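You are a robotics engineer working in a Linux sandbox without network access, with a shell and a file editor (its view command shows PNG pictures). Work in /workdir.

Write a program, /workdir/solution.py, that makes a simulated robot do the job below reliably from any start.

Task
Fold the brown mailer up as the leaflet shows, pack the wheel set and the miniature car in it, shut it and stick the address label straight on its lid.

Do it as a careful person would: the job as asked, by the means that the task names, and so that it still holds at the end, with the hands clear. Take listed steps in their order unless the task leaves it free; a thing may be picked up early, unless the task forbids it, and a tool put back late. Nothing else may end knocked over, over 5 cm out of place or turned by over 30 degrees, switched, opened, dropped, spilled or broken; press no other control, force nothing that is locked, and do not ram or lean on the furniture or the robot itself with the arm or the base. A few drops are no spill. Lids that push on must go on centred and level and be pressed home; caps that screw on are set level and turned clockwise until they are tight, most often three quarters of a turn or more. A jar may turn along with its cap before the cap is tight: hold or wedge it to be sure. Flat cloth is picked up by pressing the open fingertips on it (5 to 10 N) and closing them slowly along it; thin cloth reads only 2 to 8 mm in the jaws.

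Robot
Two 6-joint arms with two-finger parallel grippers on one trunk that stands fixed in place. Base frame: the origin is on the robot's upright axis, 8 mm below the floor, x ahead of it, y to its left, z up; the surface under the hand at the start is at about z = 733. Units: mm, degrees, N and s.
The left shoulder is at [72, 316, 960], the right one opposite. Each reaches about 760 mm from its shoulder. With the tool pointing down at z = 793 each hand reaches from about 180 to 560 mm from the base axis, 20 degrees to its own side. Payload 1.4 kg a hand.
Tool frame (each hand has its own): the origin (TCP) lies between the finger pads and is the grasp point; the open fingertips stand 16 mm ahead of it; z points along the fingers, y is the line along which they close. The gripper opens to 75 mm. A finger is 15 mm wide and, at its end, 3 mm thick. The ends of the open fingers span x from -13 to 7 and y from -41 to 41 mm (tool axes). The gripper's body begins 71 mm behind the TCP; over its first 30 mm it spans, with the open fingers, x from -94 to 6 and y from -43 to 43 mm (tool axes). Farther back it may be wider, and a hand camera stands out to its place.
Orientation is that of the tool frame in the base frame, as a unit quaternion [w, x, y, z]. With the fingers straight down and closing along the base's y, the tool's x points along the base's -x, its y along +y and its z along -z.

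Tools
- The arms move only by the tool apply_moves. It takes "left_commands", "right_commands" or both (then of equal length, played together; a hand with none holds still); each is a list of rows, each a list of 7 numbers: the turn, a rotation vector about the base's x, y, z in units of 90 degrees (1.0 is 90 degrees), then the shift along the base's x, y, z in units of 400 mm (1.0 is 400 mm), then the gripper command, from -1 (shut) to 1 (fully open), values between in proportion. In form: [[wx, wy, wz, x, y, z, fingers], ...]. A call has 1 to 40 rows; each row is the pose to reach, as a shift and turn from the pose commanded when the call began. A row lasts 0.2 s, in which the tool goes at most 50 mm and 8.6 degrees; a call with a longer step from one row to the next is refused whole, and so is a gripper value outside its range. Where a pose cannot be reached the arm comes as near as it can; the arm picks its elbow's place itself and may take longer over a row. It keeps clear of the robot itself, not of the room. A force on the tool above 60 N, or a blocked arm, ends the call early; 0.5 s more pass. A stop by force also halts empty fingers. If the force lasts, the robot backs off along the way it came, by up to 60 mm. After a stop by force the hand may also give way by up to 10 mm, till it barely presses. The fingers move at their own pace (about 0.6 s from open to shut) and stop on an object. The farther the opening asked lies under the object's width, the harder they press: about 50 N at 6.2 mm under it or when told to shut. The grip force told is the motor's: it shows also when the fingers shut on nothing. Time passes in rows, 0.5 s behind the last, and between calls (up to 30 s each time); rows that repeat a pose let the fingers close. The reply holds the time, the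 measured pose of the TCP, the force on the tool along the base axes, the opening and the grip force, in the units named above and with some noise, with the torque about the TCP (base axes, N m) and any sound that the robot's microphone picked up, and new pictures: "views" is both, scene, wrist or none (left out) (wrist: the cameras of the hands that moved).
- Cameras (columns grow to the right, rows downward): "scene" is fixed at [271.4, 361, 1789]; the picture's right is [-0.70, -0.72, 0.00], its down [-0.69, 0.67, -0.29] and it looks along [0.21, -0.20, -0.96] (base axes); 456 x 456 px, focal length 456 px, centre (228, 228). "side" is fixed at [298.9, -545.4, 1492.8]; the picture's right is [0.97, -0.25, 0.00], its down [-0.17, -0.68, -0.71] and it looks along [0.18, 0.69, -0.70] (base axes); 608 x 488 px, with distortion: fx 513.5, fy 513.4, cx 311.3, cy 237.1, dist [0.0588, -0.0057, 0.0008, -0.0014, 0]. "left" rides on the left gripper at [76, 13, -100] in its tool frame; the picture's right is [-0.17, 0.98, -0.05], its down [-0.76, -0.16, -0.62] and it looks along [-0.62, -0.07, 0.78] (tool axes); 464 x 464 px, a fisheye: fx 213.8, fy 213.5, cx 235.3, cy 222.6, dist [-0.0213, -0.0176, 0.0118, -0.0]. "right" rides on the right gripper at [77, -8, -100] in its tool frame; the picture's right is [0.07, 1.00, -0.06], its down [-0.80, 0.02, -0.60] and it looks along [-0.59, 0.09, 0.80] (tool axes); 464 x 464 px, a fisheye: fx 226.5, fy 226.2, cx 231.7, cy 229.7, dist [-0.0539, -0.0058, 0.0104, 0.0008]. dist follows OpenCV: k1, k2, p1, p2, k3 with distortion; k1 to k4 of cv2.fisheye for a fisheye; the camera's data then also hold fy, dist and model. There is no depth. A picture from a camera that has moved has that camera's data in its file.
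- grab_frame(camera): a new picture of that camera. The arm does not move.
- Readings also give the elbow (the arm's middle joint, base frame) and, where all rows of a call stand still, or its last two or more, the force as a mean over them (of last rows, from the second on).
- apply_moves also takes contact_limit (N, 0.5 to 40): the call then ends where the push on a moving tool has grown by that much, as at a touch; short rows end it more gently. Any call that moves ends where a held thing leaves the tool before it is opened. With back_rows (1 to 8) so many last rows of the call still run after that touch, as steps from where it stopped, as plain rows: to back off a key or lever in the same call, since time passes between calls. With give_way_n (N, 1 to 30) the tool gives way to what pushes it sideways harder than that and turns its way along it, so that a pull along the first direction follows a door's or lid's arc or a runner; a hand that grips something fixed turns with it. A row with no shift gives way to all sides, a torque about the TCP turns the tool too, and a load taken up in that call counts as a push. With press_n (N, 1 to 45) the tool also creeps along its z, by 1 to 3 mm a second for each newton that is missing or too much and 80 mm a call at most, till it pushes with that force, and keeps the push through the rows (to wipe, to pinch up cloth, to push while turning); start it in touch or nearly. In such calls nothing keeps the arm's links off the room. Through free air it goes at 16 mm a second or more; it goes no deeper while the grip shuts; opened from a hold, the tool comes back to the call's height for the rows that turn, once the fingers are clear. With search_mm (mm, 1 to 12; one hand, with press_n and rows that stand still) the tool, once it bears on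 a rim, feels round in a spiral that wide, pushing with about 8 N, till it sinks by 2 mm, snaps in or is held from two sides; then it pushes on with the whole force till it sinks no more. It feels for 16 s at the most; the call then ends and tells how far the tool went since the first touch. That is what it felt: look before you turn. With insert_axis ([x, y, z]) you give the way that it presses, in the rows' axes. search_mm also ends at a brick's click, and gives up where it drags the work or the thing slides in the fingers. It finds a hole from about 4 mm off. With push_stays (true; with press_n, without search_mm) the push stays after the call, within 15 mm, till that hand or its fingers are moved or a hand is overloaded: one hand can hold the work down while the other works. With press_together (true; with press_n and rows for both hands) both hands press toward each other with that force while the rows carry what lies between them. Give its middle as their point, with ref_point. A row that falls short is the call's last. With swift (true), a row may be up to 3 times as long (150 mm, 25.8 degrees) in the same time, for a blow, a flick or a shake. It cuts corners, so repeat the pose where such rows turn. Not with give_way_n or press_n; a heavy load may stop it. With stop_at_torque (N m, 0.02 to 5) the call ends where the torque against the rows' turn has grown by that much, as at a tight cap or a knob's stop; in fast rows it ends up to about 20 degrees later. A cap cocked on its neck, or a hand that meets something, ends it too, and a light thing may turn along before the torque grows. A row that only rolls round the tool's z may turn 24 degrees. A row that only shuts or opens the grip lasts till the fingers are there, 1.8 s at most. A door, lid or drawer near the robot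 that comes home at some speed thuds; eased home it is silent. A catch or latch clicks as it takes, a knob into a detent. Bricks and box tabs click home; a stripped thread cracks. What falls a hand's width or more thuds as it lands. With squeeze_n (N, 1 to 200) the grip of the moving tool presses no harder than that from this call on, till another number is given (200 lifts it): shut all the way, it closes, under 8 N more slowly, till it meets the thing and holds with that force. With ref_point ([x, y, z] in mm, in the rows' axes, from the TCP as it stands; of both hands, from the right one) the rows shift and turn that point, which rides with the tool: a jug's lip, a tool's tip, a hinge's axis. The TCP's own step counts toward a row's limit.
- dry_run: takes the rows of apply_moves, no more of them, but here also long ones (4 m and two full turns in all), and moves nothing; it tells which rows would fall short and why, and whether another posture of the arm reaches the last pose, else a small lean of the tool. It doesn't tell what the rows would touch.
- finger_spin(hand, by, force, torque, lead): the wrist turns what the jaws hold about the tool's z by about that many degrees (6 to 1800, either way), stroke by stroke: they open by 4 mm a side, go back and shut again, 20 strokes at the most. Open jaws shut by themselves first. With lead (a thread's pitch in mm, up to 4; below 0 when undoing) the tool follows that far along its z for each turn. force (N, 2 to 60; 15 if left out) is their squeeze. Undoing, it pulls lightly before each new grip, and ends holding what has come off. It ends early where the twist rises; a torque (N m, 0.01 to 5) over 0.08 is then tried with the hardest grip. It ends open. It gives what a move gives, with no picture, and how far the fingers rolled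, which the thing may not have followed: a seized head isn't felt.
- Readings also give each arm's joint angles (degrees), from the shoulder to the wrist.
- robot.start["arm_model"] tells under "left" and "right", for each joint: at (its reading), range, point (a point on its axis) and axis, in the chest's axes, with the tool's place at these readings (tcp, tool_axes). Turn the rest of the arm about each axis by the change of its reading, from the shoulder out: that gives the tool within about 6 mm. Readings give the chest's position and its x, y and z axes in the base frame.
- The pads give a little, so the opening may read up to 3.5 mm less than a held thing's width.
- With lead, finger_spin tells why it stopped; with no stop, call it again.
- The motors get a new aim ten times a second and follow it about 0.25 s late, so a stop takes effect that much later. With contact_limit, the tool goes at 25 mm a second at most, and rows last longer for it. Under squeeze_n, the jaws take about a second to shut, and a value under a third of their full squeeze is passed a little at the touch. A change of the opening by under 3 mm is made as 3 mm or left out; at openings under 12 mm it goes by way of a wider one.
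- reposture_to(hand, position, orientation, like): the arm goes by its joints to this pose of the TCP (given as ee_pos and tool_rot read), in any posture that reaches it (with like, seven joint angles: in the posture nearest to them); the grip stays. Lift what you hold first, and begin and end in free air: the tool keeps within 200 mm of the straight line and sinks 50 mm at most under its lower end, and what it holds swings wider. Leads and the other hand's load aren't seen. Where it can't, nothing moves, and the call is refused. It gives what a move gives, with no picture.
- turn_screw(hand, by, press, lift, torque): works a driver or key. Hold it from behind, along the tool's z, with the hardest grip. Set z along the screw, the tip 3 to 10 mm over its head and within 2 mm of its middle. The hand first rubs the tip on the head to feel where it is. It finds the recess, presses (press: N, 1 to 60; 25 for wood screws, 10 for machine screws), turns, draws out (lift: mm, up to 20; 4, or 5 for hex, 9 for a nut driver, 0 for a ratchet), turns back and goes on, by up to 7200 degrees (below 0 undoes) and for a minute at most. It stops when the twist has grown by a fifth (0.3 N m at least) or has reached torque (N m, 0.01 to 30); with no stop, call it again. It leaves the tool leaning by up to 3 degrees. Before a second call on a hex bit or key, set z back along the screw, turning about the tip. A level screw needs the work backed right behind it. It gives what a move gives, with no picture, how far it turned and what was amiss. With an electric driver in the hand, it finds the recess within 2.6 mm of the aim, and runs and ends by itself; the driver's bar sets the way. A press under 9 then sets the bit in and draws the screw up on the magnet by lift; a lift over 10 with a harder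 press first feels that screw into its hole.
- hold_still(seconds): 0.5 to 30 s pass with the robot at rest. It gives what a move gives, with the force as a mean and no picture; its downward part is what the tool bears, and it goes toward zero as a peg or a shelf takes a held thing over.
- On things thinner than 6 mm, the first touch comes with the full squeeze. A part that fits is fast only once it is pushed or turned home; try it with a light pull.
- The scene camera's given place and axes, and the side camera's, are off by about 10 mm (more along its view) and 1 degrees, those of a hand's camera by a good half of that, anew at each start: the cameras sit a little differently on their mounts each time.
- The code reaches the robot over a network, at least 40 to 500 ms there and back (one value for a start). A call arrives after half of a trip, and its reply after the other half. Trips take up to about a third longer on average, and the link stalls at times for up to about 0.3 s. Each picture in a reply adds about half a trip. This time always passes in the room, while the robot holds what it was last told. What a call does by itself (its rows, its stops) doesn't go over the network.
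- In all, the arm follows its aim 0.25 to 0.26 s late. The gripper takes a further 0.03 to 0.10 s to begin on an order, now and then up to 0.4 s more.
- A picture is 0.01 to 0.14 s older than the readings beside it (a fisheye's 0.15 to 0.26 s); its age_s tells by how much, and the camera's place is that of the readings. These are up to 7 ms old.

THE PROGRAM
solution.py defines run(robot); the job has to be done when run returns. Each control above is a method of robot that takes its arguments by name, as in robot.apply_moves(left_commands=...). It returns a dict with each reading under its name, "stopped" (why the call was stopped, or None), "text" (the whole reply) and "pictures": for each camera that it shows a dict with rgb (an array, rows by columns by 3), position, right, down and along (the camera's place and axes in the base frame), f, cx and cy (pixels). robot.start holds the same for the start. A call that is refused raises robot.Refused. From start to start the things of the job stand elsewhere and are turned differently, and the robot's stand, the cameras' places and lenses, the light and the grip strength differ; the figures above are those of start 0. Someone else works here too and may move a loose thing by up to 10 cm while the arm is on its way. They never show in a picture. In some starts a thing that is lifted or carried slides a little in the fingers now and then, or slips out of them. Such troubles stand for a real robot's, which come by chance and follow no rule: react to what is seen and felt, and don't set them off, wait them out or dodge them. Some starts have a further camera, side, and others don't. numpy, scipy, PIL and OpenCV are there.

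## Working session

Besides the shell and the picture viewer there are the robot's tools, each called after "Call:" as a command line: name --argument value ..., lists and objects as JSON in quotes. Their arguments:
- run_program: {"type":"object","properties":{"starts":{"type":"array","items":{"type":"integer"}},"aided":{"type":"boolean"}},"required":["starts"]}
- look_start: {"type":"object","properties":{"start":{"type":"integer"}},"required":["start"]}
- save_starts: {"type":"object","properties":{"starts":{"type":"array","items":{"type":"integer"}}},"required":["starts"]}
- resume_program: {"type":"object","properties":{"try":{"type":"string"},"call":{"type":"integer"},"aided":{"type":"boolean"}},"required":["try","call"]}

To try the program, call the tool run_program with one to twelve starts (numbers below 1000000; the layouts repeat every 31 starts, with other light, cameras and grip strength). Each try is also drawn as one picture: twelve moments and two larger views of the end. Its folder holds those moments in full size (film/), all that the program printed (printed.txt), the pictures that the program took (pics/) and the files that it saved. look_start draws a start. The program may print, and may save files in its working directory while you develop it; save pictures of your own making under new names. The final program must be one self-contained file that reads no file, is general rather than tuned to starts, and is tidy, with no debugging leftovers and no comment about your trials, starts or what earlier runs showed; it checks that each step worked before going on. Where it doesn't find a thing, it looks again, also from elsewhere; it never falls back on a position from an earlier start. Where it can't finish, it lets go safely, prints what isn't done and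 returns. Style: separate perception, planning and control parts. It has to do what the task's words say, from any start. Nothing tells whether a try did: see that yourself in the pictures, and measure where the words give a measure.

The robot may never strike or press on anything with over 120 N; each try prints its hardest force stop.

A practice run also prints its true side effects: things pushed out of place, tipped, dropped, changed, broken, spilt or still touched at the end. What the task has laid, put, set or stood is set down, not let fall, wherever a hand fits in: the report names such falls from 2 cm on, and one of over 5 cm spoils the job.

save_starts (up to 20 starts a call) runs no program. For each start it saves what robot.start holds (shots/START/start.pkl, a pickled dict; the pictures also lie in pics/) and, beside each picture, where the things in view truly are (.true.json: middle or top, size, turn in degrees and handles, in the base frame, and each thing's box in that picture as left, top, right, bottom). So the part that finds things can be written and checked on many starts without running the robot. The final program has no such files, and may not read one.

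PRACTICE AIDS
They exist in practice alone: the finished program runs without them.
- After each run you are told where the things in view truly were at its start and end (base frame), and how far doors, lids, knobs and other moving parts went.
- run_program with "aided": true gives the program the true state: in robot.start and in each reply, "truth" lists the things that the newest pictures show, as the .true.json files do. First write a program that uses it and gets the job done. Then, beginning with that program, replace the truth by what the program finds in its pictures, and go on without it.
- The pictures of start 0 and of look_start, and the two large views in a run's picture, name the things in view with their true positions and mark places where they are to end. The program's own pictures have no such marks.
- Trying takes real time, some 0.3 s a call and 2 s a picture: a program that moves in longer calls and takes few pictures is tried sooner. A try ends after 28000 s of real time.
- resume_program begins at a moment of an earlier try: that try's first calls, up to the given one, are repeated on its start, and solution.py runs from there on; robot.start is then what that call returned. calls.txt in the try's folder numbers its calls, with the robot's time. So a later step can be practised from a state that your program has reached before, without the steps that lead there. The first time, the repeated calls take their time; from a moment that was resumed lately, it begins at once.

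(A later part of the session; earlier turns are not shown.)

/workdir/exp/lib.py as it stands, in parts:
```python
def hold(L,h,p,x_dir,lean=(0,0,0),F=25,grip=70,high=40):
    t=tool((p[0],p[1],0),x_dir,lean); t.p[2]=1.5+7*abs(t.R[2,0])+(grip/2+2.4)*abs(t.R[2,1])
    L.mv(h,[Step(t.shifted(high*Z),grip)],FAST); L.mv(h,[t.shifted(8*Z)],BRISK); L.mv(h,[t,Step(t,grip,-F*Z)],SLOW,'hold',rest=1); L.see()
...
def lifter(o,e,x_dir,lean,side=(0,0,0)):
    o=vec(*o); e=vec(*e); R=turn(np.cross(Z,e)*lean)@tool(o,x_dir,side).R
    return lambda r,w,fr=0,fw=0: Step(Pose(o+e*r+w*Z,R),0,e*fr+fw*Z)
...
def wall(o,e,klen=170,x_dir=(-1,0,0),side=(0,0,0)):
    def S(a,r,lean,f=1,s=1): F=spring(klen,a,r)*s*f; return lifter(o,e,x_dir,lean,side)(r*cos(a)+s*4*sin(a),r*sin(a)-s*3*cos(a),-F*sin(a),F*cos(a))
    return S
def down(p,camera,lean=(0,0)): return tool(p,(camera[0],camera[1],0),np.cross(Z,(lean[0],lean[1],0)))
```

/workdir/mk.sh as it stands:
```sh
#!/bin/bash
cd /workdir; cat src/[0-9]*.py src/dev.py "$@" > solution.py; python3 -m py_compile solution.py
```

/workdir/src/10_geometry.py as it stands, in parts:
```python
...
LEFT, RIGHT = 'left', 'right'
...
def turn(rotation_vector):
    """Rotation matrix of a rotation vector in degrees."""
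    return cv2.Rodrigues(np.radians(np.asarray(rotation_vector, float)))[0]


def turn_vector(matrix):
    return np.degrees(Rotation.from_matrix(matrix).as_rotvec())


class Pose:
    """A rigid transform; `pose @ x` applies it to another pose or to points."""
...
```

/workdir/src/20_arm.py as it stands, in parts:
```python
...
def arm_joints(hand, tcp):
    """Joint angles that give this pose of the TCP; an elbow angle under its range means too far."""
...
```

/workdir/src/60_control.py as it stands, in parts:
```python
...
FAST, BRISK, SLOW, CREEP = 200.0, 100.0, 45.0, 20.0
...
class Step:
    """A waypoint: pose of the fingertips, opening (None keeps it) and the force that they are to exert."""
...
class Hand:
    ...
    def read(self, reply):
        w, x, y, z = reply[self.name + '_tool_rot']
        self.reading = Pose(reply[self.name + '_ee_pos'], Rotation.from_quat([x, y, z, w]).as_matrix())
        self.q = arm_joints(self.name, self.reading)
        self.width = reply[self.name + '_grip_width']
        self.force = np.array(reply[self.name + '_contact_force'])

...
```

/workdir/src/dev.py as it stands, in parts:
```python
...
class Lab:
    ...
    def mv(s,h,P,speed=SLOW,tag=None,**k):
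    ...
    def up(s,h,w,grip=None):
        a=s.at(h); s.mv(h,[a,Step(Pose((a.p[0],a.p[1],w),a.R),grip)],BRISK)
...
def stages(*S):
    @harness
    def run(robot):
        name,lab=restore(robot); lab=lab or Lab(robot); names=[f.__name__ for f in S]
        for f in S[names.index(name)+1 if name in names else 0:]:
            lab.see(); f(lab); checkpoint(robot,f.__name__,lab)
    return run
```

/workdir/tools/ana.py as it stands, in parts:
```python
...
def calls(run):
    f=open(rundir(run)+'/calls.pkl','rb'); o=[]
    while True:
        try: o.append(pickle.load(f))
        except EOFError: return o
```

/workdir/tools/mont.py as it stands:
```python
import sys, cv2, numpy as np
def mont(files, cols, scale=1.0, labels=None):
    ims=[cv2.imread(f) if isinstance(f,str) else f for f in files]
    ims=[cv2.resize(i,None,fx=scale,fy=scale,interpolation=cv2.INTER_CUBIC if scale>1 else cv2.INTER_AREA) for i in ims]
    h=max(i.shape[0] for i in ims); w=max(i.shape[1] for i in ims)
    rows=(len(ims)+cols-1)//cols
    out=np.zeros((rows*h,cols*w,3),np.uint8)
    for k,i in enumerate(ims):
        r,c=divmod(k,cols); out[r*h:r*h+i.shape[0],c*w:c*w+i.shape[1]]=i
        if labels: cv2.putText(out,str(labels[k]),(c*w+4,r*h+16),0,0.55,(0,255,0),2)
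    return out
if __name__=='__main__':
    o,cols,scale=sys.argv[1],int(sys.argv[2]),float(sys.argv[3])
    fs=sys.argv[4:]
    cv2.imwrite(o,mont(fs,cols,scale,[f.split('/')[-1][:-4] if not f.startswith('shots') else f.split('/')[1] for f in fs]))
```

```bash
cd /workdir && ls runs | tail -20; cat runs/035_start8/out.txt; for r in 030 031 032 033 034; do echo == $r; cat runs/${r}_start*/out.txt; done; ls runs/035_start8 runs/035_start8/film; ls v | tail -50
```

```text
016_start8
017_start8
018_start8
019_start8
020_start8
021_start8
022_start8
023_start8
024_start8
025_start8
026_start8
027_start8
028_start8
029_start8
030_start8
031_start8
032_start8
033_start8
034_start8
035_start8
resumed ears_l 028_start8 0.10
#72 pinch r [ 44 -55  27] e[-1  0  2] F[0 1 0] w2 box [418, -4, 720] -89 t1 B=63 F=89 lfe=76 rfe=-1
#73 tilt r [ 49 -54  36] e[0 1 5] F[ 1 -1 -8] w2 box [419, -5, 736] -90 t7 B=63 F=90 lfe=76 rfe=-1 rO=3 rT=5
#74 under l [-202   -6   13] e[-2 -1 -2] F[ 1 -1 -1] w0 box [419, -5, 736] -90 t7 B=63 F=90 lbe=69 lfe=76 lO=2 rfe=-1 rO=3 rT=5
#75 held r [ 44 -54  27] e[-1  1  2] F[ -5   2 -23] w2 l [-188   -7   38] e[-2 -2 -4] F[ 1  0 -1] w0 box [419, -4, 719] -89 t0 B=63 F=89 lbe=69 lfe=76 lO=16 lT=12 lI=10 rfe=-1 rT=1
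#76 up l [-98  -6 101] e[ 2 -1  1] F[0 0 2] w0 box [419, -4, 720] -89 t0 B=63 F=89 lbe=69 lfe=78 lO=3 lT=31 lI=-1 rfe=-1 rT=1
#77 roll l [-85  -8  73] e[ 4 -3  0] F[1 0 0] w64 box [419, -4, 720] -89 t0 B=63 F=90 lbe=69 lfe=78 lO=3 lT=31 lI=-1 rfe=-1 rT=1
#78 roll l [-77 -13  52] e[  0  -8 -10] F[0 0 1] w61 box [419, -4, 720] -89 t0 B=63 F=90 lbe=69 lfe=80 lO=3 lT=31 lI=-1 rfe=-1 rT=1
#79 roll l [-83 -15  34] e[ -8 -10 -14] F[1 0 1] w54 box [419, -4, 720] -89 t0 B=63 F=90 lbe=69 lfe=80 lO=3 lT=31 lI=-1 rfe=-1 rT=1
#80 roll l [-87 -12  21] e[-13  -7 -13] F[0 0 0] w47 box [419, -4, 720] -89 t0 B=63 F=90 lbe=69 lfe=80 lO=3 lT=31 lI=-1 rfe=-1 rT=1
#81 roll l [-88 -11  17] e[-12  -6 -11] F[ 0  0 -2] w42 box [419, -4, 720] -89 t0 B=63 F=90 lbe=69 lfe=79 lO=3 lT=31 lI=-1 rfe=-1 rT=1
#82 lean 30 l [-74  -6  22] e[ 1 -1 -1] F[-2 -2  1] w19 box [419, -4, 720] -89 t0 B=63 F=90 lbe=69 lfe=98 lO=3 lT=31 lI=-1 rfe=-1 rT=1
#83 lean 15 l [-79  -5  21] e[0 0 3] F[ 0  1 -5] w9 box [419, -4, 720] -89 t0 B=63 F=90 lbe=69 lfe=94 lO=3 lT=31 lI=-1 rfe=-1 rT=1
#84 lean 0 l [-86  -5  20] e[0 0 5] F[ 2  1 -3] w2 box [419, -4, 720] -89 t0 B=63 F=90 lbe=69 lfe=89 lO=3 lT=31 lI=-1 rfe=-1 rT=1
#85 shut l [-86  -5  20] e[0 0 5] F[ 1  1 -2] w2 box [419, -4, 720] -89 t0 B=63 F=90 lbe=69 lfe=89 lO=3 lT=31 lI=-1 rfe=-1 rT=1
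#86 open l [-85  -4  22] e[0 1 2] F[1 0 0] w40 box [419, -4, 720] -89 t0 B=63 F=90 lbe=69 lfe=89 lO=3 lT=31 lI=-1 rfe=-1 rT=1
== checkpoint roll_l call 86 t=223
== 030
resumed lift_l 029_start8 0.20
#76 under l [-220   -4    2] e[-7  1 -4] F[4 0 0] w0 box [420, -4, 719] -89 t0 B=69 F=69 lfe=80 lT=-2 lI=8 rfe=-1
#77 up l [-98  -5 109] e[0 0 1] F[1 0 2] w0 box [420, -4, 719] -89 t0 F=69 lbe=81 lfe=82 lO=72 lT=9 lI=27 rfe=-1
#78 roll 15 l [-92  -5  84] e[6 0 7] F[ 1  0 -4] w64 box [420, -4, 719] -89 t0 F=69 lbe=86 lfe=86 lO=82 lT=9 lI=29 rfe=-1
#79 roll 30 l [-82  -6  80] e[ 7 -1  6] F[ 0  0 -1] w61 box [420, -4, 719] -89 t0 F=69 lbe=88 lfe=88 lO=87 lT=10 lI=30 rfe=-1
#80 roll 45 l [-76  -6  74] e[ 5 -1  6] F[ 1  1 -2] w57 box [420, -4, 719] -89 t0 F=69 lbe=91 lfe=91 lO=91 lT=11 lI=33 rfe=-1
#81 roll 60 l [-71  -5  69] e[6 0 6] F[ 0  1 -3] w54 box [420, -4, 719] -89 t0 F=69 lbe=96 lfe=97 lO=93 lT=16 lI=40 rfe=-1
#82 roll 75 l [-71  -5  61] e[5 0 4] F[-1 -1 -2] w52 box [420, -4, 719] -89 t0 F=69 lbe=95 lfe=96 lO=92 lT=17 lI=60 rfe=-1
#83 roll 90 l [-74  -5  50] e[ 1  0 -1] F[ 0  0 -2] w49 box [420, -4, 719] -89 t0 F=69 lbe=91 lfe=92 lO=91 lT=16 lI=87 rfe=-1
#84 roll 105 l [-78  -6  42] e[-4 -1 -3] F[ 1  0 -3] w43 box [420, -4, 719] -89 t0 F=69 lbe=90 lfe=90 lO=90 lT=16 lI=113 rfe=-1
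#85 roll 120 l [-79  -5  37] e[-4  0 -1] F[ 1  1 -2] w39 box [420, -4, 719] -89 t0 F=69 lbe=90 lfe=90 lO=90 lT=14 lI=125 rfe=-1
#86 roll 135 l [-78  -4  37] e[-1  1  4] F[ 0  1 -4] w34 box [420, -4, 719] -89 t0 F=69 lbe=90 lfe=90 lO=90 lT=15 lI=126 rfe=-1
#87 roll 150 l [-77  -3  35] e[2 2 8] F[-1  2 -8] w28 box [420, -4, 719] -89 t0 F=69 lbe=90 lfe=90 lO=90 lT=19 lI=126 rfe=-1
#88 roll 165 l [-79  -3  34] e[ 4  2 11] F[-2  3 -9] w24 box [420, -4, 719] -89 t0 F=69 lbe=90 lfe=90 lO=90 lT=27 lI=123 rfe=-1
#89 shut l [-79  -5  34] e[ 6  0 14] F[ 4  3 -9] w21 box [420, -4, 719] -89 t0 F=69 lbe=90 lfe=89 lO=90 lT=37 lI=119 rfe=-1
#90 open l [-76  -1  29] e[9 4 9] F[-1  0 -2] w40 box [420, -4, 719] -89 t0 B=66 F=69 lbe=89 lfe=89 lO=90 lT=26 lI=118 rfe=-1
== checkpoint roll_l call 90 t=229
== 031
resumed lift_l 029_start8 0.20
#76 under l [-220   -5    3] e[-8  0 -3] F[4 0 0] w0 box [420, -4, 719] -89 t0 B=69 F=69 lfe=80 lT=-2 lI=8 rfe=-1
#77 up l [-98  -4 110] e[0 1 2] F[ 1 -2  2] w0 box [420, -4, 719] -89 t0 F=69 lbe=81 lfe=82 lO=72 lT=9 lI=28 rfe=-1
#78 roll l [-78  -4  29] e[-3  1  1] F[ 0  1 -4] w42 box [420, -4, 719] -89 t0 F=69 lbe=90 lfe=90 lO=90 lT=12 lI=127 rfe=-1
#79 lean 36 l [-75  -5  29] e[0 0 3] F[ 3  2 -6] w35 box [420, -4, 719] -89 t0 F=69 lbe=90 lfe=90 lO=90 lT=14 lI=128 rfe=-1
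#80 lean 30 l [-76  -5  30] e[0 0 6] F[ 3  2 -5] w31 box [420, -4, 719] -89 t0 F=69 lbe=90 lfe=90 lO=90 lT=20 lI=125 rfe=-1
#81 lean 24 l [-76  -4  30] e[1 1 9] F[ 2  2 -6] w29 box [420, -4, 719] -89 t0 F=69 lbe=90 lfe=90 lO=90 lT=24 lI=123 rfe=-1
#82 lean 18 l [-76  -4  31] e[ 2  1 12] F[ 3  3 -9] w28 box [420, -4, 719] -89 t0 F=69 lbe=90 lfe=89 lO=90 lT=28 lI=120 rfe=-1
#83 lean 12 l [-77  -4  31] e[ 4  1 14] F[  3   3 -12] w26 box [420, -4, 719] -89 t0 F=69 lbe=90 lfe=89 lO=90 lT=32 lI=118 rfe=-1
#84 lean 6 l [-77  -4  32] e[ 6  1 16] F[  3   3 -10] w26 box [420, -4, 719] -89 t0 B=66 F=69 lbe=89 lfe=89 lO=90 lT=35 lI=116 rfe=-1
#85 lean 0 l [-78  -4  32] e[ 8  1 17] F[  3   3 -10] w25 box [420, -4, 719] -89 t0 B=66 F=69 lbe=89 lfe=89 lO=90 lT=38 lI=115 rfe=-1
#86 shut l [-79  -4  32] e[ 6  1 17] F[ 1  3 -8] w21 box [420, -4, 719] -89 t0 B=66 F=69 lbe=90 lfe=89 lO=90 lT=40 lI=117 rfe=-1
#87 open l [-75   0  33] e[10  5 13] F[ 0  0 -2] w40 box [420, -4, 719] -89 t0 B=66 F=69 lbe=89 lfe=89 lO=89 lT=31 lI=110 rfe=-1
== checkpoint roll_l call 87 t=230
== 032
resumed ears_l 028_start8 0.10
#73 shut r [189 -10   3] e[ 4 -2  1] F[ -1   3 -14] w68 box [419, -5, 720] -89 t0 lbe=69 lfe=76 rfe=-1
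#74 rolled r [179 -12  21] e[ 1 -4 -4] F[ -1   0 -32] w62 box [419, -4, 720] -89 t0 lbe=69 lfe=76 rfe=-1 rT=3 rI=40
#77 off r [193  -8  55] e[-2  0 -2] F[ 2 -3  1] w73 box [419, -4, 720] -89 t0 lbe=69 lfe=76 rfe=-1 rI=13
#80 hold l [-127   -4    1] e[-2 -4 -3] F[  2   0 -27] w0 box [419, -4, 719] -89 t0 lbe=69 lfe=76 rfe=-1 rI=13
== checkpoint lift_r call 80 t=210
#82 under r [226  22  31] e[14 27 25] F[ -6   5 -15] w0 box [419, -4, 719] -89 t0 lbe=69 lfe=76 rI=13
#83 up r [ 98  -8 108] e[-1 -3  0] F[-1  0  3] w0 box [419, -4, 719] -89 t0 lbe=69 lfe=76 rfe=-1 rI=13
#84 roll r [ 87 -11  17] e[ 11  -6 -10] F[-1  2 -2] w42 box [419, -4, 719] -89 t0 F=69 lbe=69 lfe=76 rfe=-1 rI=13
#85 lean 36 r [75 -5 24] e[ 0  0 -2] F[ 0  0 -1] w24 box [419, -4, 720] -89 t0 F=69 lbe=69 lfe=76 rfe=-1 rI=13
#86 lean 30 r [76 -4 23] e[0 1 0] F[ 0 -1  0] w0 box [419, -4, 720] -89 t0 F=69 lbe=69 lfe=76 rfe=-1 rI=13
#87 lean 24 r [77 -4 20] e[ 0  1 -1] F[0 0 1] w0 box [419, -4, 720] -89 t0 F=69 lbe=69 lfe=76 rfe=-1 rI=13
#88 lean 18 r [79 -5 19] e[0 0 1] F[-1  1  0] w0 box [419, -4, 720] -89 t0 F=69 lbe=69 lfe=76 rfe=-1 rI=13
#89 lean 12 r [80 -4 17] e[0 1 0] F[0 1 0] w0 box [419, -4, 720] -89 t0 F=69 lbe=69 lfe=76 rfe=-1 rI=13
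#90 lean 6 r [83 -5 16] e[0 0 0] F[-1  1  0] w0 box [419, -4, 720] -89 t0 F=69 lbe=69 lfe=76 rfe=-1 rI=13
#91 lean 0 r [86 -4 16] e[0 1 1] F[-1  1  0] w0 box [419, -4, 720] -89 t0 F=69 lbe=69 lfe=76 rfe=-1 rI=13
#92 shut r [86 -4 16] e[0 1 1] F[-1  0  0] w0 box [419, -4, 720] -89 t0 F=69 lbe=69 lfe=76 rfe=-1 rI=13
#93 open r [86 -5 18] e[ 1  0 -2] F[ 0 -1  1] w40 box [419, -4, 720] -89 t0 F=69 lbe=69 lfe=76 rfe=-1 rI=13
== checkpoint roll_r call 93 t=239
== 033
resumed turn_a 028_start8 0.00
#54 shut l [-189  -12    1] e[-4 -4 -2] F[  1   1 -13] w68 box [419, -4, 720] -89 t0 B=71 F=79 lfe=-1
#55 rolled l [-179  -13   24] e[-3 -5 -2] F[  3   1 -32] w63 box [419, -4, 720] -89 t0 B=71 F=79 lfe=-1 lI=44
#58 off l [-194   -9   55] e[ 1 -1 -2] F[1 2 0] w74 box [419, -4, 720] -89 t0 B=71 F=79 lfe=-1 lI=15
#62 hold r [127  -4   2] e[ 2 -4 -2] F[  0   1 -27] w0 box [419, -4, 720] -89 t0 lfe=-1 lI=15 rfe=-1
== checkpoint lift_l2 call 62 t=154
#64 under l [-214   -5    5] e[-2  0 -1] F[2 1 1] w0 box [419, -4, 720] -89 t0 lfe=-1 lI=15 rfe=-1
#65 up l [-97  -7 109] e[ 1 -2  1] F[0 0 0] w0 box [419, -4, 720] -89 t0 lfe=-1 lT=1 lI=22 rfe=-1
#66 roll l [-89 -13  16] e[-13  -8 -12] F[ 0  0 -1] w42 box [419, -4, 719] -89 t0 F=79 lfe=-1 lT=1 lI=22 rfe=-1
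#67 lean 36 l [-78  -7  22] e[-3 -2 -4] F[0 1 0] w30 box [419, -4, 719] -89 t0 F=79 lfe=-1 lT=1 lI=22 rfe=-1
#68 lean 30 l [-76  -5  23] e[-1  0 -1] F[0 2 0] w0 box [419, -4, 719] -89 t0 F=79 lfe=-1 lT=1 lI=22 rfe=-1
#69 lean 24 l [-78  -6  20] e[-1 -1 -1] F[0 0 0] w0 box [419, -4, 719] -89 t0 F=79 lfe=-1 lT=1 lI=22 rfe=-1
#70 lean 18 l [-79  -4  20] e[0 1 1] F[ 0 -1  0] w0 box [419, -4, 719] -89 t0 F=79 lfe=-1 lT=1 lI=22 rfe=-1
#71 lean 12 l [-81  -5  18] e[0 0 1] F[2 1 0] w0 box [419, -4, 719] -89 t0 F=79 lfe=-1 lT=1 lI=22 rfe=-1
#72 lean 6 l [-83  -5  17] e[0 0 1] F[1 1 0] w0 box [419, -4, 719] -89 t0 F=79 lfe=-1 lT=1 lI=22 rfe=-1
#73 lean 0 l [-86  -3  15] e[0 2 0] F[-1 -1  2] w0 box [419, -4, 719] -89 t0 F=79 lfe=-1 lT=1 lI=22 rfe=-1
#74 shut l [-86  -4  15] e[0 1 0] F[1 0 0] w0 box [419, -4, 719] -89 t0 F=79 lfe=-1 lT=1 lI=22 rfe=-1
#75 open l [-86  -6  18] e[-1 -1 -2] F[-1  0  2] w40 box [419, -4, 719] -89 t0 F=79 lfe=-1 lT=1 lI=22 rfe=-1
== checkpoint roll_l call 75 t=182
== 034
resumed lift_l2 033_start8 0.40
#64 under l [-216   -6    3] e[-4 -1 -1] F[ 1 -1  1] w0 box [419, -4, 720] -89 t0 lfe=-1 lI=15 rfe=-1
#65 up1 l [-199   -5   22] e[-4  0 -2] F[ 0  0 -2] w0 box [419, -4, 719] -89 t0 lfe=-1 lO=2 lT=5 lI=28 rfe=-1
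#66 up l [-98  -6 104] e[ 2 -1  1] F[ 0 -1  1] w0 box [419, -4, 720] -89 t0 lfe=-1 lT=4 lI=29 rfe=-1
#67 roll l [-88 -13  16] e[-13  -8 -12] F[ 0  1 -2] w42 box [419, -4, 719] -89 t0 F=79 lfe=-1 lT=4 lI=29 rfe=-1
#68 lean 30 l [-76  -5  23] e[0 0 0] F[-1 -3  1] w8 box [419, -4, 719] -89 t0 F=79 lfe=-1 lT=4 lI=29 rfe=-1
#69 lean 15 l [-80  -4  19] e[0 1 1] F[ 1  1 -1] w1 box [419, -4, 719] -89 t0 F=79 lfe=-1 lT=4 lI=29 rfe=-1
#70 lean 0 l [-86  -4  16] e[0 1 1] F[1 1 0] w1 box [419, -4, 719] -89 t0 F=79 lfe=-1 lT=4 lI=29 rfe=-1
#71 shut l [-86  -4  16] e[0 1 1] F[ 1  0 -1] w1 box [419, -4, 719] -89 t0 F=79 lfe=-1 lT=4 lI=29 rfe=-1
#72 open l [-85  -3  19] e[ 0  2 -1] F[ 1 -1  0] w40 box [419, -4, 719] -89 t0 F=79 lfe=-1 lT=4 lI=29 rfe=-1
== checkpoint roll_l call 72 t=179
runs/035_start8:
calls.pkl
calls.txt
ck_222.80_407.2_-56.8.pkl
film
film.png
out.txt
printed.txt
solution.py

runs/035_start8/film:
00_176s.png
01_176s.png
02_187s.png
03_187s.png
04_198s.png
05_198s.png
06_209s.png
07_209s.png
08_221s.png
09_221s.png
10_223s.png
11_223s.png
a.png
b.png
blank_avg.png
c.png
```

View /workdir/start0/pics/000_side.png

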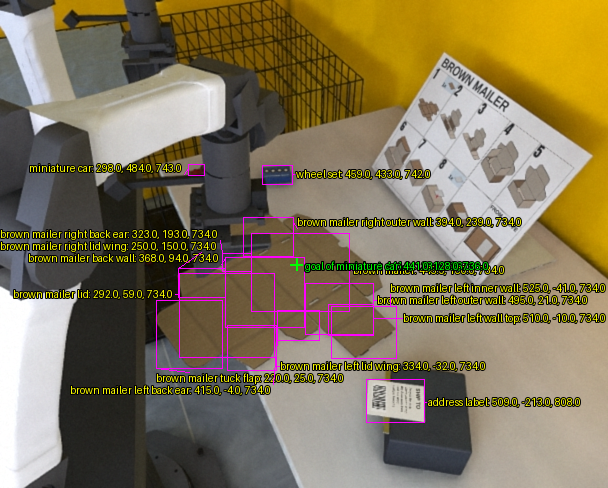

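View /workdir/runs/031_start8/film.png

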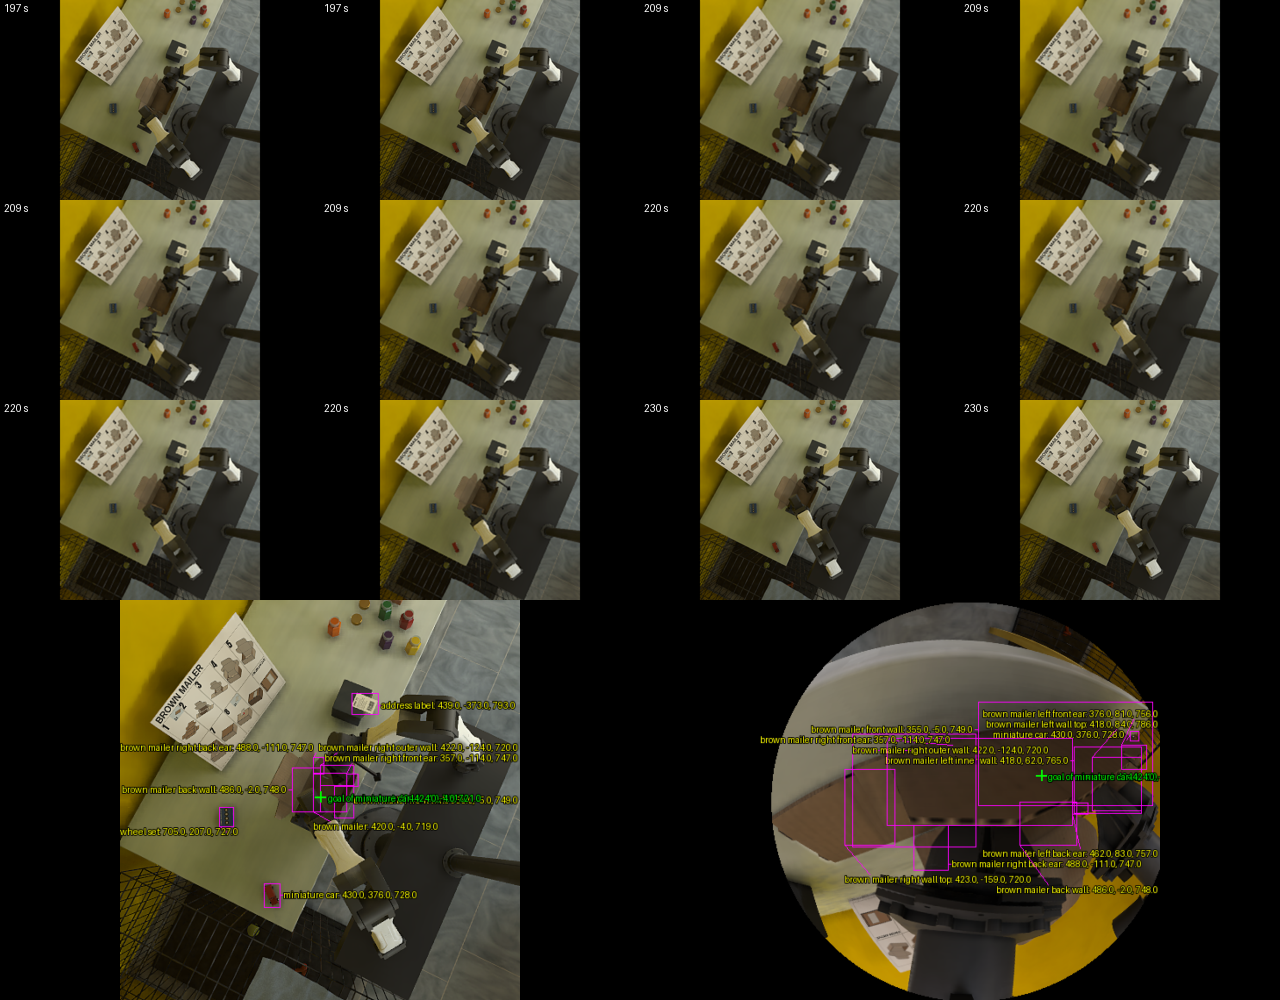

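```bash
cd /workdir && cat tools/ana.py; python3 - <<'E'
exec(open('tools/ana.py').read())
C=calls('031')
r=C[-1][2]
for t in r['truth']: print(t)
print(r['text'][:1500])
E
```

```text
import glob,sys
for _f in sorted(glob.glob('/workdir/src/[0-9]*.py'))+['/workdir/src/dev.py']: exec(compile(open(_f).read(),_f,'exec'))
sys.path.insert(0,'/workdir/tools')
from mont import mont
def rundir(run): return sorted(glob.glob(f'/workdir/runs/{run}*'))[-1]
def calls(run):
    f=open(rundir(run)+'/calls.pkl','rb'); o=[]
    while True:
        try: o.append(pickle.load(f))
        except EOFError: return o
{'name': 'brown mailer', 'centre': [420.0, -4.0, 719.0], 'size': [176.0, 107.0, 3.0], 'yaw': -89.0, 'tilt': 0, 'foot_top_z': [718.0, 721.0]}
{'name': 'wheel set', 'centre': [705.0, 207.0, 727.0], 'size': [68.0, 45.0, 18.0], 'yaw': -59.0, 'tilt': 0, 'foot_top_z': [718.0, 736.0]}
{'name': 'brown mailer inside', 'top': [424.0, -4.0, 721.0], 'size': [132.0, 80.0], 'yaw': -89.0}
{'name': 'miniature car', 'centre': [430.0, 376.0, 728.0], 'size': [72.0, 31.0, 19.0], 'yaw': 141.0, 'tilt': 0, 'foot_top_z': [718.0, 737.0]}
{'name': 'address label', 'centre': [439.0, -373.0, 793.0], 'size': [54.0, 80.0, 0.0], 'yaw': -86.0, 'tilt': 0, 'foot_top_z': [793.0, 794.0]}
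{'name': 'brown mailer left inner wall', 'centre': [418.0, 62.0, 765.0], 'handles': [[419.0, 47.0, 747.0]], 'moves': 'turns', 'axis': [1.0, 0.02, 0.0], 'pivot': [418.0, 82.0, 788.0], 'now': 109.8, 'shut_open': [90.0, 0.0]}
{'name': 'brown mailer left wall top', 'centre': [418.0, 84.0, 786.0], 'moves': 'turns', 'axis': [1.0, 0.02, 0.0], 'pivot': [418.0, 86.0, 782.0], 'now': 30.9, 'shut_open': [90.0, 0.0]}
{'name': 'brown mailer left outer wall', 'centre': [418.0, 85.0, 751.0], 'moves': 'turns', 'axis': [1.0, 0.02, 0.0], 'pivot': [418.0, 85.0, 720.0], 'now': 88.9, 'shut_open': [90.0, 0.0]}
{'name': 'brown mailer left front ear', 'centre': [376.0, 81.0, 756.0], 'handles': [[394.0, 81.0, 759.0]], 'moves': 'turns', 'axis': [0.36, 0.01, -0.93], 'pivot': [353.0, 80.0, 750.0], 'now': 89.0, 'shut_open': [90.0, 0.0]}
{'name': 'brown mailer right outer wall', 'centre': [422.0, -124.0, 720.0], 'moves': 'turns', 'axis': [-1.0, -0.02, 0.0], 'pivot': [422.0, -92.0, 719.0], 'now': 0.0, 'shut_open': [90.0, 0.0]}
{'name': 'brown mailer left back ear', 'centre': [462.0, 83.0, 757.0], 'handles': [[444.0, 83.0, 760.0]], 'moves': 'turns', 'axis': [0.4, 0.01, 0.91], 'pivot': [484.0, 83.0, 749.0], 'now': 89.0, 'shut_open': [90.0, 0.0]}
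{'name': 'brown mailer right front ear', 'centre': [357.0, -114.0, 747.0], 'handles': [[359.0, -131.0, 744.0]], 'moves': 'turns', 'axis': [-0.36, -0.01, 0.93], 'pivot': [357.0, -90.0, 750.0], 'now': -1.2, 'shut_open': [90.0, 0.0]}
{'name': 'brown mailer right wall top', 'centre': [423.0, -159.0, 720.0], 'moves': 'turns', 'axis': [-1.0, -0.02, 0.0], 'pivot': [423.0, -155.0, 720.0], 'now': 0.1, 'shut_open': [90.0, 0.0]}
{'name': 'brown mailer right back ear', 'centre': [488.0, -111.0, 747.0], 'handles': [[487.0, -129.0, 743.0]], 'moves': 'turns', 'axis': [-0.4, -0.01, -0.91], 'pivot': [488.0, -87.0, 749.0], 'now': -0.3, 'shut_open': [90.0, 0.0]}
{'name': 'brown mailer front wall', 'centre': [355.0, -5.0, 749.0], 'moves': 'turns', 'axis': [-0.02, 1.0, 0.0], 'pivot': [366.0, -5.0, 719.0], 'now': 69.1, 'shut_open': [90.0, 0.0]}
{'name': 'brown mailer back wall', 'centre': [486.0, -2.0, 748.0], 'moves': 'turns', 'axis': [0.02, -1.0, 0.0], 'pivot': [473.0, -2.0, 719.0], 'now': 66.2, 'shut_open': [90.0, 0.0]}
t: 229.9
left_ee_pos: [411.1, 69.1, 769.1]
left_tool_rot: [0.187, 0.003, 0.982, -0.02]
left_contact_force: [-0.3, 0.4, 2.5]
left_mean force: [-0.55, -0.16, 2.21]
left_torque: [-0.04, 0.08, -0.03]
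left_grip_width: 40.3
left_grasp_force: 0.3
left_joint angles: [34.1, 37.4, 0.0, 105.7, 17.6, 100.0, 32.1]
left_elbow: [209.0, 199.0, 1170.1]
right_ee_pos: [395.1, -85.4, 731.2]
right_tool_rot: [0.144, 0.009, 0.942, 0.303]
right_contact_force: [-0.6, -2.7, 26.4]
right_mean force: [-1.04, -3.01, 26.6]
right_torque: [0.1, -0.03, -0.02]
right_grip_width: 0.0
right_grasp_force: 41.4
right_joint angles: [19.2, 41.4, 0.0, 124.1, -15.5, 63.6, 27.6]
right_elbow: [243.9, -235.9, 1158.1]
left joints allow a turn about the tool's z of: [150.0, -80.0]
chest position: [-0.3, 0.1, 960.2]
chest axes: [[1.0, 0.0, 0.0004], [0.0, 1.0, 0.0], [-0.0004, 0.0, 1.0]]
```

```bash
cd /workdir && cat runs/027_start8/out.txt runs/028_start8/out.txt; cat exp/e10.py exp/e12.py
```

```text
resumed lifts 021_start8 0.40
#25 hold r [  7 -20   0] e[-3  0 -3] F[  1   1 -36] w0 box [394, -3, 719] -1 t0 F=16 flap=16
#26 under l [-31 251  31] e[-1  4 -2] F[ 3  0 -1] w22 box [394, -3, 719] -1 t0 B=2 F=16 lid=2 flap=23
#27 pinch l [-30 250  29] e[ 0 -3  3] F[ 0  2 -1] w2 box [394, -3, 719] -1 t0 F=16 lid=3 flap=34
#28 90 l [-29  79 200] e[ 1  6 -3] F[ 0 -2  7] w2 box [394, -3, 719] -1 t0 B=84 F=16 lid=4 flap=-24
#29 140 l [-30 -61 153] e[0 6 5] F[ 0 -6  0] w2 box [394, -3, 719] -1 t0 B=134 F=16 lid=3 flap=-55
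#31 back l [-29  85 202] e[ 1 -5 -3] F[-1  4  0] w2 box [394, -3, 719] -1 t0 B=80 F=16 lid=2 flap=-3
#32 released l [-31  91 264] e[-1  1 -1] F[1 0 1] w50 box [394, -3, 719] -1 t0 B=75 F=16 lid=1 flap=-14
== checkpoint back call 32 t=84
#38 hold l [-52  16   2] e[-2  2 -1] F[ -1  -2 -27] w0 box [394, -3, 719] -1 t0 B=75 F=16 lid=1
#40 90 r [ 48 -62  43] e[ 3 -5 -2] F[ 2  5 -1] w0 box [394, -3, 719] -1 t0 B=75 F=83 lid=1
#41 145 r [ 46 -24  31] e[ 1 -5  3] F[ 1  3 -4] w0 box [394, -3, 719] -1 t0 B=75 F=136 lfe=-3 rfe=-3
#42 released r [ 46 -81  40] e[1 0 1] F[-1  0  0] w0 box [394, -3, 719] -1 t0 B=75 F=79 lid=1 lfe=-1 rfe=-1
== checkpoint front call 44 t=116
#46 ['left hand out of reach, approached as far as the arm can: row 1 (row 1: the arm would meet the other arm; short by 18.0 mm and 0.0 degrees)']
Traceback (most recent call last):
  File "solution.py", line 345, in run
    try: body(Tap(robot))
         ~~~~^^^^^^^^^^^^
  File "solution.py", line 405, in run
    lab.see(); f(lab); checkpoint(robot,f.__name__,lab)
               ~^^^^^
  File "solution.py", line 465, in turn_a
    L.mv(h,[Step(t.shifted(55*Z),45)],FAST); L.mv(h,[t,Step(t,0)],BRISK,'pinch',rest=3)
                                             ~~~~^^^^^^^^^^^^^^^^^^^^^^^^^^^^^^^^^^^^^^
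  File "solution.py", line 392, in mv
    r=s.arms.move(out,speed,**k)
  File "solution.py", line 278, in move
    reply = self.play(commands[first - 1], commands[first:first + MAX_ROWS], options)
  File "solution.py", line 310, in play
    raise Failure('a hand could not reach its place')
<run_path>.Failure: a hand could not reach its place
resumed front 027_start8 0.10
#47 pinch l [-31 -57  32] e[-1  1  2] F[-2  1 -3] w2 box [393, -2, 720] 0 t0 B=74 F=82 lid=1 lfe=-1 rfe=-1
#48 turned l [-26 -58  33] e[4 0 3] F[-1  0  2] w2 box [419, -4, 720] -89 t0 B=71 F=82 lfe=-1 rfe=-1
#50 off l [-28 -58  88] e[ 2  0 -2] F[0 1 1] w35 box [419, -4, 719] -89 t0 B=71 F=79 lfe=-1 rfe=-1
== checkpoint turn_a call 50 t=129
#56 hold r [ 73 -15   3] e[ 3 -5 -2] F[ -3   1 -26] w0 box [419, -4, 719] -89 t0 B=71 F=79 lfe=-1 rfe=-1
#59 ear 90 l [-94 -23  15] e[-1 -6 -3] F[ 2  3 -1] w0 box [419, -4, 719] -89 t0 F=86 lfe=88 rfe=-1
#60 ear 150 l [-56 -37  17] e[ 0 -7 -1] F[2 1 0] w0 box [419, -4, 719] -89 t0 B=71 F=70 lfe=153 rfe=-1
#61 off l [-132   10   19] e[0 0 1] F[ 0  2 -1] w0 box [420, -4, 719] -89 t0 F=70 lfe=89 rfe=-1
#64 ear 90 l [-93  18  19] e[1 1 1] F[ 0 -2  2] w0 box [420, -4, 719] -89 t0 F=70 lbe=89 lfe=89 rfe=-1
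#65 ear 150 l [-51  39  27] e[4 9 9] F[ 1  0 -1] w0 box [420, -4, 719] -89 t0 B=66 F=70 lbe=148 lfe=89 rfe=-1
#66 off l [-132  -11   16] e[ 0 -1 -2] F[ 0 -1  1] w0 box [420, -4, 719] -89 t0 F=69 lbe=69 lfe=76 rfe=-1
== checkpoint ears_l call 66 t=180
def cage(L):
    b0=L.box; goal=level_pose(400,0,L.z,0); pts={LEFT:(vec(-118,125,0),vec(-102,121,0)),RIGHT:(vec(149,-68,0),vec(141,-60,0))}
    def S(h,b,p,w,F=0,sq=0):
        p=b@(p+w*Z); d=unit(b.R@(pts[OTHER[h]][1]-pts[h][1]))
        return Step(tool(p,(arm_foot(h)-p)*(1,1,0)),0,d*sq-F*Z)
    A=L.arms
    A.move({h:[S(h,b0,pts[h][0],40)] for h in HANDS},FAST)
    A.move({h:[S(h,b0,pts[h][0],0),S(h,b0,pts[h][0],-1.5,3)] for h in HANDS},SLOW,rest=2); L.show('down',*HANDS)
    A.move({h:[S(h,b0,pts[h][1],-1.5,1.5,1.5)] for h in HANDS},CREEP,rest=1); L.show('in',*HANDS)
    for k in range(2):
        A.move({h:[S(h,b0.toward(goal,f),pts[h][1],-1.5,1.5,1.5) for f in np.linspace(k/2,k/2+.5,7)[1:]] for h in HANDS},SLOW); L.see(); L.show('turn',*HANDS)
    A.move({h:[S(h,goal,pts[h][0],0),S(h,goal,pts[h][0],60)] for h in HANDS},SLOW); L.show('up')
def sweep_path(T,R,klen,lean,a0,a1,d=16):
    F=lambda a,r: spring(klen,a,r); r=R-d
    P=[T(R*cos(a)+4-d*sin(lean),R*sin(a)-d*cos(lean),-F(a,R)*sin(a)-1,F(a,R)*cos(a)) for a in np.arange(a0,90-lean,10)]
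    return P+[T(r*cos(a)+4*sin(a),r*sin(a)-3*cos(a),-F(a,r)*sin(a),F(a,r)*cos(a)) for a in np.arange(a1,max(a0,90-lean),-10)[::-1]]
def flap(L):
    L.mv(RIGHT,[tool((0,-100,70),(-1,0,0))],FAST)
    span_lift(L,LEFT,(0,220.3,0),Y,(-1,0,0),45,R=55.7)
def back(L):
    T=lifter((0,53.5,0),Y,(-1,0,0),45); S=wall((0,53.5,0),Y)
    L.mv(LEFT,[T(240,45)],FAST)
    hold(L,RIGHT,(0,-30),(-1,0,0),(45,0,0),grip=0,F=22)
    L.mv(LEFT,[T(235,4),T(213,4)],SLOW,'under')
    for a,r,lean in ((10,205,60),(22,190,68),(35,165,68),(48,135,68),(60,105,62),(75,75,52),(90,52,45),(110,50,40),(125,50,30),(142,50,25)):
        L.mv(LEFT,[S(a,r,lean)],SLOW,'a=%d'%a)
    L.robot.grab_frame(camera='side')
    a=L.at(RIGHT); L.mv(RIGHT,[a,a.shifted((0,-20,15)),a.shifted((0,-170,40))],BRISK,'hold off')
    L.mv(LEFT,[S(155,50,20),S(170,50,15),S(180,50,15,2)],SLOW,'pressed',rest=2)
    L.robot.grab_frame(camera='side')
    L.mv(LEFT,[S(a,50,l,0) for a,l in ((170,15),(150,20),(130,25),(110,30),(90,40),(70,55))],SLOW,'released',rest=3)
    L.robot.grab_frame(camera='side')
def front(L):
    h=RIGHT; R=63.1
    L.mv(LEFT,[tool((-20,170,90),(-1,0,0)),tool((-120,150,245),(-1,0,0),(0,-20,0))],FAST)
    span_lift(L,h,(-30,-53.5,0),-Y,(-1,0,0),42,side=(0,-15,0))
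    T=lifter((55,-53.5,0),-Y,(-1,0,0),45); L.mv(h,[T(R+15,40)],FAST)
    L.mv(LEFT,[tool((-120,0,245),(-1,0,0),(0,-30,0))],FAST)
    hold(L,LEFT,(-70,20),(-1,0,0),(10,-30,0),grip=0,F=28,high=50)
    L.mv(h,[T(R+10,4),T(R-5,4)],SLOW,'under')
    S=wall((55,-53.5,0),-Y); S2=wall((55,-53.5,0),-Y,x_dir=(-1,-.5,0))
    L.mv(h,[S(20,54,55),S(35,50,60),S(50,47,55),S(70,45,45),S2(90,45,35)],SLOW,'90')
    L.mv(h,[S2(a,45,25) for a in (110,125,140)],SLOW,'140')
    L.mv(h,[S2(155,45,25),S2(170,45,25),S2(180,45,25,2)],SLOW,'pressed',rest=2)
    L.robot.grab_frame(camera='side')
    L.mv(h,[S2(a,47,l,0) for a,l in ((170,25),(150,25),(130,25),(110,30),(90,40),(70,45))],SLOW,'released',rest=3)
    L.mv(h,[tool((0,-220,130),(-1,-.5,0))],FAST); L.up(LEFT,85)
def turn_a(L):
    h=LEFT; t=tool((-30,-53.5,30),(-1,0,0),(0,-8,0))
    L.mv(h,[Step(t.shifted(55*Z),35)],BRISK); L.mv(h,[t,Step(t,0)],BRISK,'pinch',rest=3)
    b0=L.box; goal=level_pose(380,0,L.z,-90)
    L.arms.move({h:[b0.toward(goal,f)@t for f in np.linspace(0,1,9)[1:]]},BRISK,rest=1); L.box=goal; L.show('turned',h)
    L.mv(h,[Step(t,35)],rest=2); L.mv(h,[t.shifted(60*Z)],BRISK,'off'); L.robot.grab_frame(camera='side')
run=stages(cage,flap,back,front,turn_a)
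def cage(L): pass
def lifts(L):
    L.mv(RIGHT,[tool((0,-100,70),(-1,0,0))],FAST)
    span_lift(L,LEFT,(0,220.3,0),Y,(-1,0,0),45,R=55.7)
    span_lift(L,RIGHT,(-30,-53.5,0),-Y,(-1,0,0),45,side=(0,-15,0))
def front(L):
    h=RIGHT; R=63.1
    T=lifter((20,-53.5,0),-Y,(-1,0,0),45); L.mv(h,[T(R+15,40)],FAST)
    hold(L,LEFT,(0,40),(-1,0,0),(-35,0,0),grip=0,F=22,high=50)
    L.mv(h,[T(R+10,4),T(R-5,4)],SLOW,'under')
    S=wall((20,-53.5,0),-Y)
    L.mv(h,[S(20,54,55),S(35,50,60),S(50,47,55),S(70,45,45),S(90,45,40)],SLOW,'90')
    L.mv(h,[S(a,45,40) for a in (110,125,140)],SLOW,'140')
    L.mv(h,[S(155,45,40)],SLOW,'155',rest=2)
    s=S(162,45,45); s.push=vec(0,0,-10); L.mv(h,[s],SLOW,'pressed',rest=2)
def back(L):
    T=lifter((0,53.5,0),Y,(-1,0,0),45); S=wall((0,53.5,0),Y)
    L.up(LEFT,45); L.mv(LEFT,[T(240,45)],FAST)
    L.mv(LEFT,[T(235,4),T(213,4)],SLOW,'under')
    L.mv(LEFT,[S(*x) for x in ((10,205,60),(22,190,68),(35,165,68),(48,135,68),(60,105,62),(75,75,52),(90,52,45))],SLOW,'90')
    L.mv(LEFT,[S(110,50,40),S(125,50,30),S(135,50,25)],SLOW,'135',rest=1)
    L.robot.grab_frame(camera='side')
    L.mv(LEFT,[S(150,50,20)],SLOW,'150',rest=1)
    L.mv(LEFT,[S(160,50,20)],SLOW,'160',rest=1)
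    L.robot.grab_frame(camera='side')
    L.mv(LEFT,[S(a,50,l,0) for a,l in ((150,20),(130,25),(110,30),(90,40),(70,55),(50,60))],SLOW,'released',rest=3)
    S=wall((20,-53.5,0),-Y)
    L.mv(RIGHT,[S(a,47,l,0) for a,l in ((150,45),(130,45),(110,45),(90,45),(70,45))],SLOW,'released',rest=3)
    L.robot.grab_frame(camera='side')
run=stages(cage,lifts,front,back)
```

```bash
cd /workdir && python3 - <<'E'
exec(open('tools/ana.py').read())
C=calls('035')
def rd(r,h):
    w,x,y,z=r[h+'_tool_rot']; return Pose(r[h+'_ee_pos'],Rotation.from_quat([x,y,z,w]).as_matrix())
cmd=rd(C[0][2],'left')
for i,(n,kw,r) in enumerate(C[1:]):
    if n!='apply_moves' or 'left_commands' not in kw: continue
    row=np.array(kw['left_commands'][-1]); cmd=Pose(cmd.p+row[3:6]*400,turn(row[:3]*90)@cmd.R)
    a=rd(r,'left'); print(i+67,len(kw['left_commands']),'t%.1f'%r['t'],(a.p-cmd.p),turn_vector(a.R@cmd.R.T),arm_joints('left',cmd),arm_joints('left',a)-arm_joints('left',cmd))
print(C[13][2]['text'])
E
```

```text
67 5 t181.8 [ 0.1  1.2 -0.7] [ 0.1 -0.2  0. ] [ 10.3  24.4 126.4  11.1  68.1  88.4] [-0.2  0.   0.2 -0.3  0.  -0.2]
68 11 t184.8 [ 2.1 -0.2  5.5] [-0.   0.1 -0.1] [ -4.6  27.8 129.2   0.8  60.8   6.4] [ 0.  -0.7 -0.8  1.6 -0.1 -0.1]
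69 5 t186.6 [1.5 1.5 4.9] [-0.1 -0.  -0.3] [ -4.1  36.1 129.8  -8.2  61.    7. ] [-0.3 -0.8 -0.6  1.6 -0.3 -0.6]
74 6 t198.4 [1.8 2.4 2.8] [ 0.5 -0.2 -0.1] [ -4.7  40.1 130.3 -16.1  47.   14. ] [-0.2 -0.7 -0.4  1.3  0.3 -0.7]
75 6 t200.5 [1.  2.3 0.3] [1.  0.2 0. ] [ -8.1  44.2 130.6 -25.1  30.5  21.6] [-0.1 -0.7 -0.5  2.2  0.9 -1.2]
76 14 t204.1 [-0.3  0.6  1.3] [-0.4  0.  -0.5] [  8.4  30.7 134.8 -31.8  41.9  40.8] [-0.3 -0.  -0.3  0.5 -0.8 -0.4]
77 6 t206.0 [3.1 1.3 6. ] [-0.4 -0.4 -0.1] [ 11.1  37.6 134.3 -38.1  43.9  42.4] [-0.4 -0.9 -0.4  0.9 -0.5 -0.2]
78 5 t207.8 [-0.9  0.3  0.8] [-0.4  0.3 -0.1] [ 15.   35.9 132.4 -29.6  52.9  39. ] [-0.2 -0.   0.1  0.1 -0.5  0.1]
79 4 t209.3 [-0.6  2.1  1. ] [-0.3  0.5 -0.2] [ 18.6  34.6 129.3 -19.1  63.6  35.2] [-0.5 -0.1 -0.2  0.8 -0.8 -0.4]
80 3 t210.7 [2.9 0.6 6.2] [-0.8 -0.2 -0.3] [ 20.4  36.1 127.4 -15.3  69.8  33.6] [-0.6 -0.8 -0.4  0.9 -1.  -0.4]
81 2 t211.8 [ 2.4 -1.3  7.4] [-0.7 -0.5 -0.5] [ 19.5  37.4 127.9 -17.7  68.8  33.5] [-0.2 -1.1 -0.2  0.8 -0.8 -0.3]
82 4 t213.9 [-1.  -0.1  0.3] [-0.2  0.4 -0.1] [ 23.2  35.3 124.2 -12.5  73.8  32.9] [-0.1 -0.  -0.1  0.4 -0.4  0. ]
83 5 t215.7 [1.6 0.6 7.1] [-0.3  0.1 -0.2] [ 29.   36.3 116.5   1.8  88.2  31.6] [-0.3 -1.  -0.5  1.4 -0.5 -0.4]
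84 5 t217.9 [1.5 1.3 9.1] [-0.4 -0.  -0.6] [ 34.3  40.2 106.6  16.  101.7  32.4] [-0.4 -1.5  0.   1.  -0.6 -0.9]
85 11 t220.9 [1.6 1.3 9.1] [-0.4 -0.  -0.6] [ 34.3  40.2 106.6  16.  101.7  32.4] [-0.5 -1.4  0.   1.  -0.6 -0.9]
86 6 t222.8 [1.1 2.  3.2] [-0.2  0.2 -0.6] [ 34.4  39.2 106.4  16.9 101.7  32.4] [-0.5 -0.5 -0.   0.4 -0.6 -1. ]
t: 209.3
left_ee_pos: [396.1, 86.5, 765.8]
left_tool_rot: [0.159, -0.065, 0.928, -0.33]
left_contact_force: [-0.2, 0.7, -1.2]
left_torque: [-0.02, 0.0, 0.0]
left_grip_width: 54.2
left_grasp_force: 0.1
left_joint angles: [18.1, 34.5, 0.0, 129.2, -18.4, 62.8, 34.8]
left_elbow: [220.8, 247.0, 1178.0]
right_ee_pos: [361.0, -56.8, 757.1]
right_tool_rot: [0.143, -0.688, 0.694, 0.158]
right_contact_force: [-1.0, -1.8, 22.5]
right_torque: [0.24, -0.1, -0.02]
right_grip_width: 2.2
right_grasp_force: 53.8
right_joint angles: [35.1, 35.7, 0.0, 112.2, 18.3, 69.5, -51.9]
right_elbow: [202.0, -200.1, 1174.0]
left joints allow a turn about the tool's z of: [160.0, -80.0]
chest position: [-0.2, 0.1, 960.2]
chest axes: [[1.0, 0.0, 0.0003], [0.0, 1.0, 0.0], [-0.0003, 0.0, 1.0]]
```

```bash
cd /workdir
cat > exp/e19.py <<'E'
def back(L): pass
def back2(L):
    S=wall((-20,53.5,0),Y); L.up(RIGHT,12)
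    L.mv(LEFT,[Step(down((-20,210,170),(-1,0),(0,30)),0),S(45,75,55,0)],FAST)
    hold(L,RIGHT,(-10,-46),(-1,0,0),(54,0,0),grip=0,F=25,high=10)
    L.mv(LEFT,[S(60,47,55,0),S(75,45,52,0),S(90,45,42,.4),S(110,45,35,.8),S(130,45,30)],SLOW,'130')
    L.mv(LEFT,[S(145,45,25),S(160,45,20)],SLOW,'160',rest=20)
    L.robot.grab_frame(camera='side')
    L.mv(LEFT,[S(a,47,l,0) for a,l in ((145,25),(130,30),(110,35),(90,45),(60,55))],SLOW,'released',rest=3)
    L.mv(LEFT,[down((-30,210,170),(-1,0),(0,30)),down((-30,120,270),(-1,0),(0,10))],FAST)
def front(L):
    h=RIGHT; R=63.1; L.up(h,50)
    T=lifter((45,-53.5,0),-Y,(-1,0,0),45); L.mv(h,[T(R+15,40)],FAST)
    L.mv(LEFT,[down((-50,-15,265),(-1,0),(-10,0)),down((-50,-15,100),(-1,0),(-10,0))],FAST)
    hold(L,LEFT,(-50,18),(-1,0,0),(0,-10,0),grip=0,F=25,high=50)
    L.mv(h,[T(R+10,4),T(R-5,4)],SLOW)
    S=wall((45,-53.5,0),-Y)
    L.mv(h,[S(20,54,55),S(35,50,60),S(50,47,55),S(70,45,45),S(90,45,40)],SLOW,'90')
    L.mv(h,[S(a,45,40) for a in (110,125,145,162)],SLOW,'162',rest=20)
    L.mv(h,[S(a,47,l,0) for a,l in ((145,45),(130,45),(110,45),(90,45),(60,50))],SLOW,'released',rest=3)
    L.mv(h,[down((0,-220,130),(-1,-.5))],FAST); L.up(LEFT,85)
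run=stages(back,back2,front,turn_a)
E
./mk.sh exp/lib.py exp/e16.py exp/e19.py
```

```text
(no output)
```

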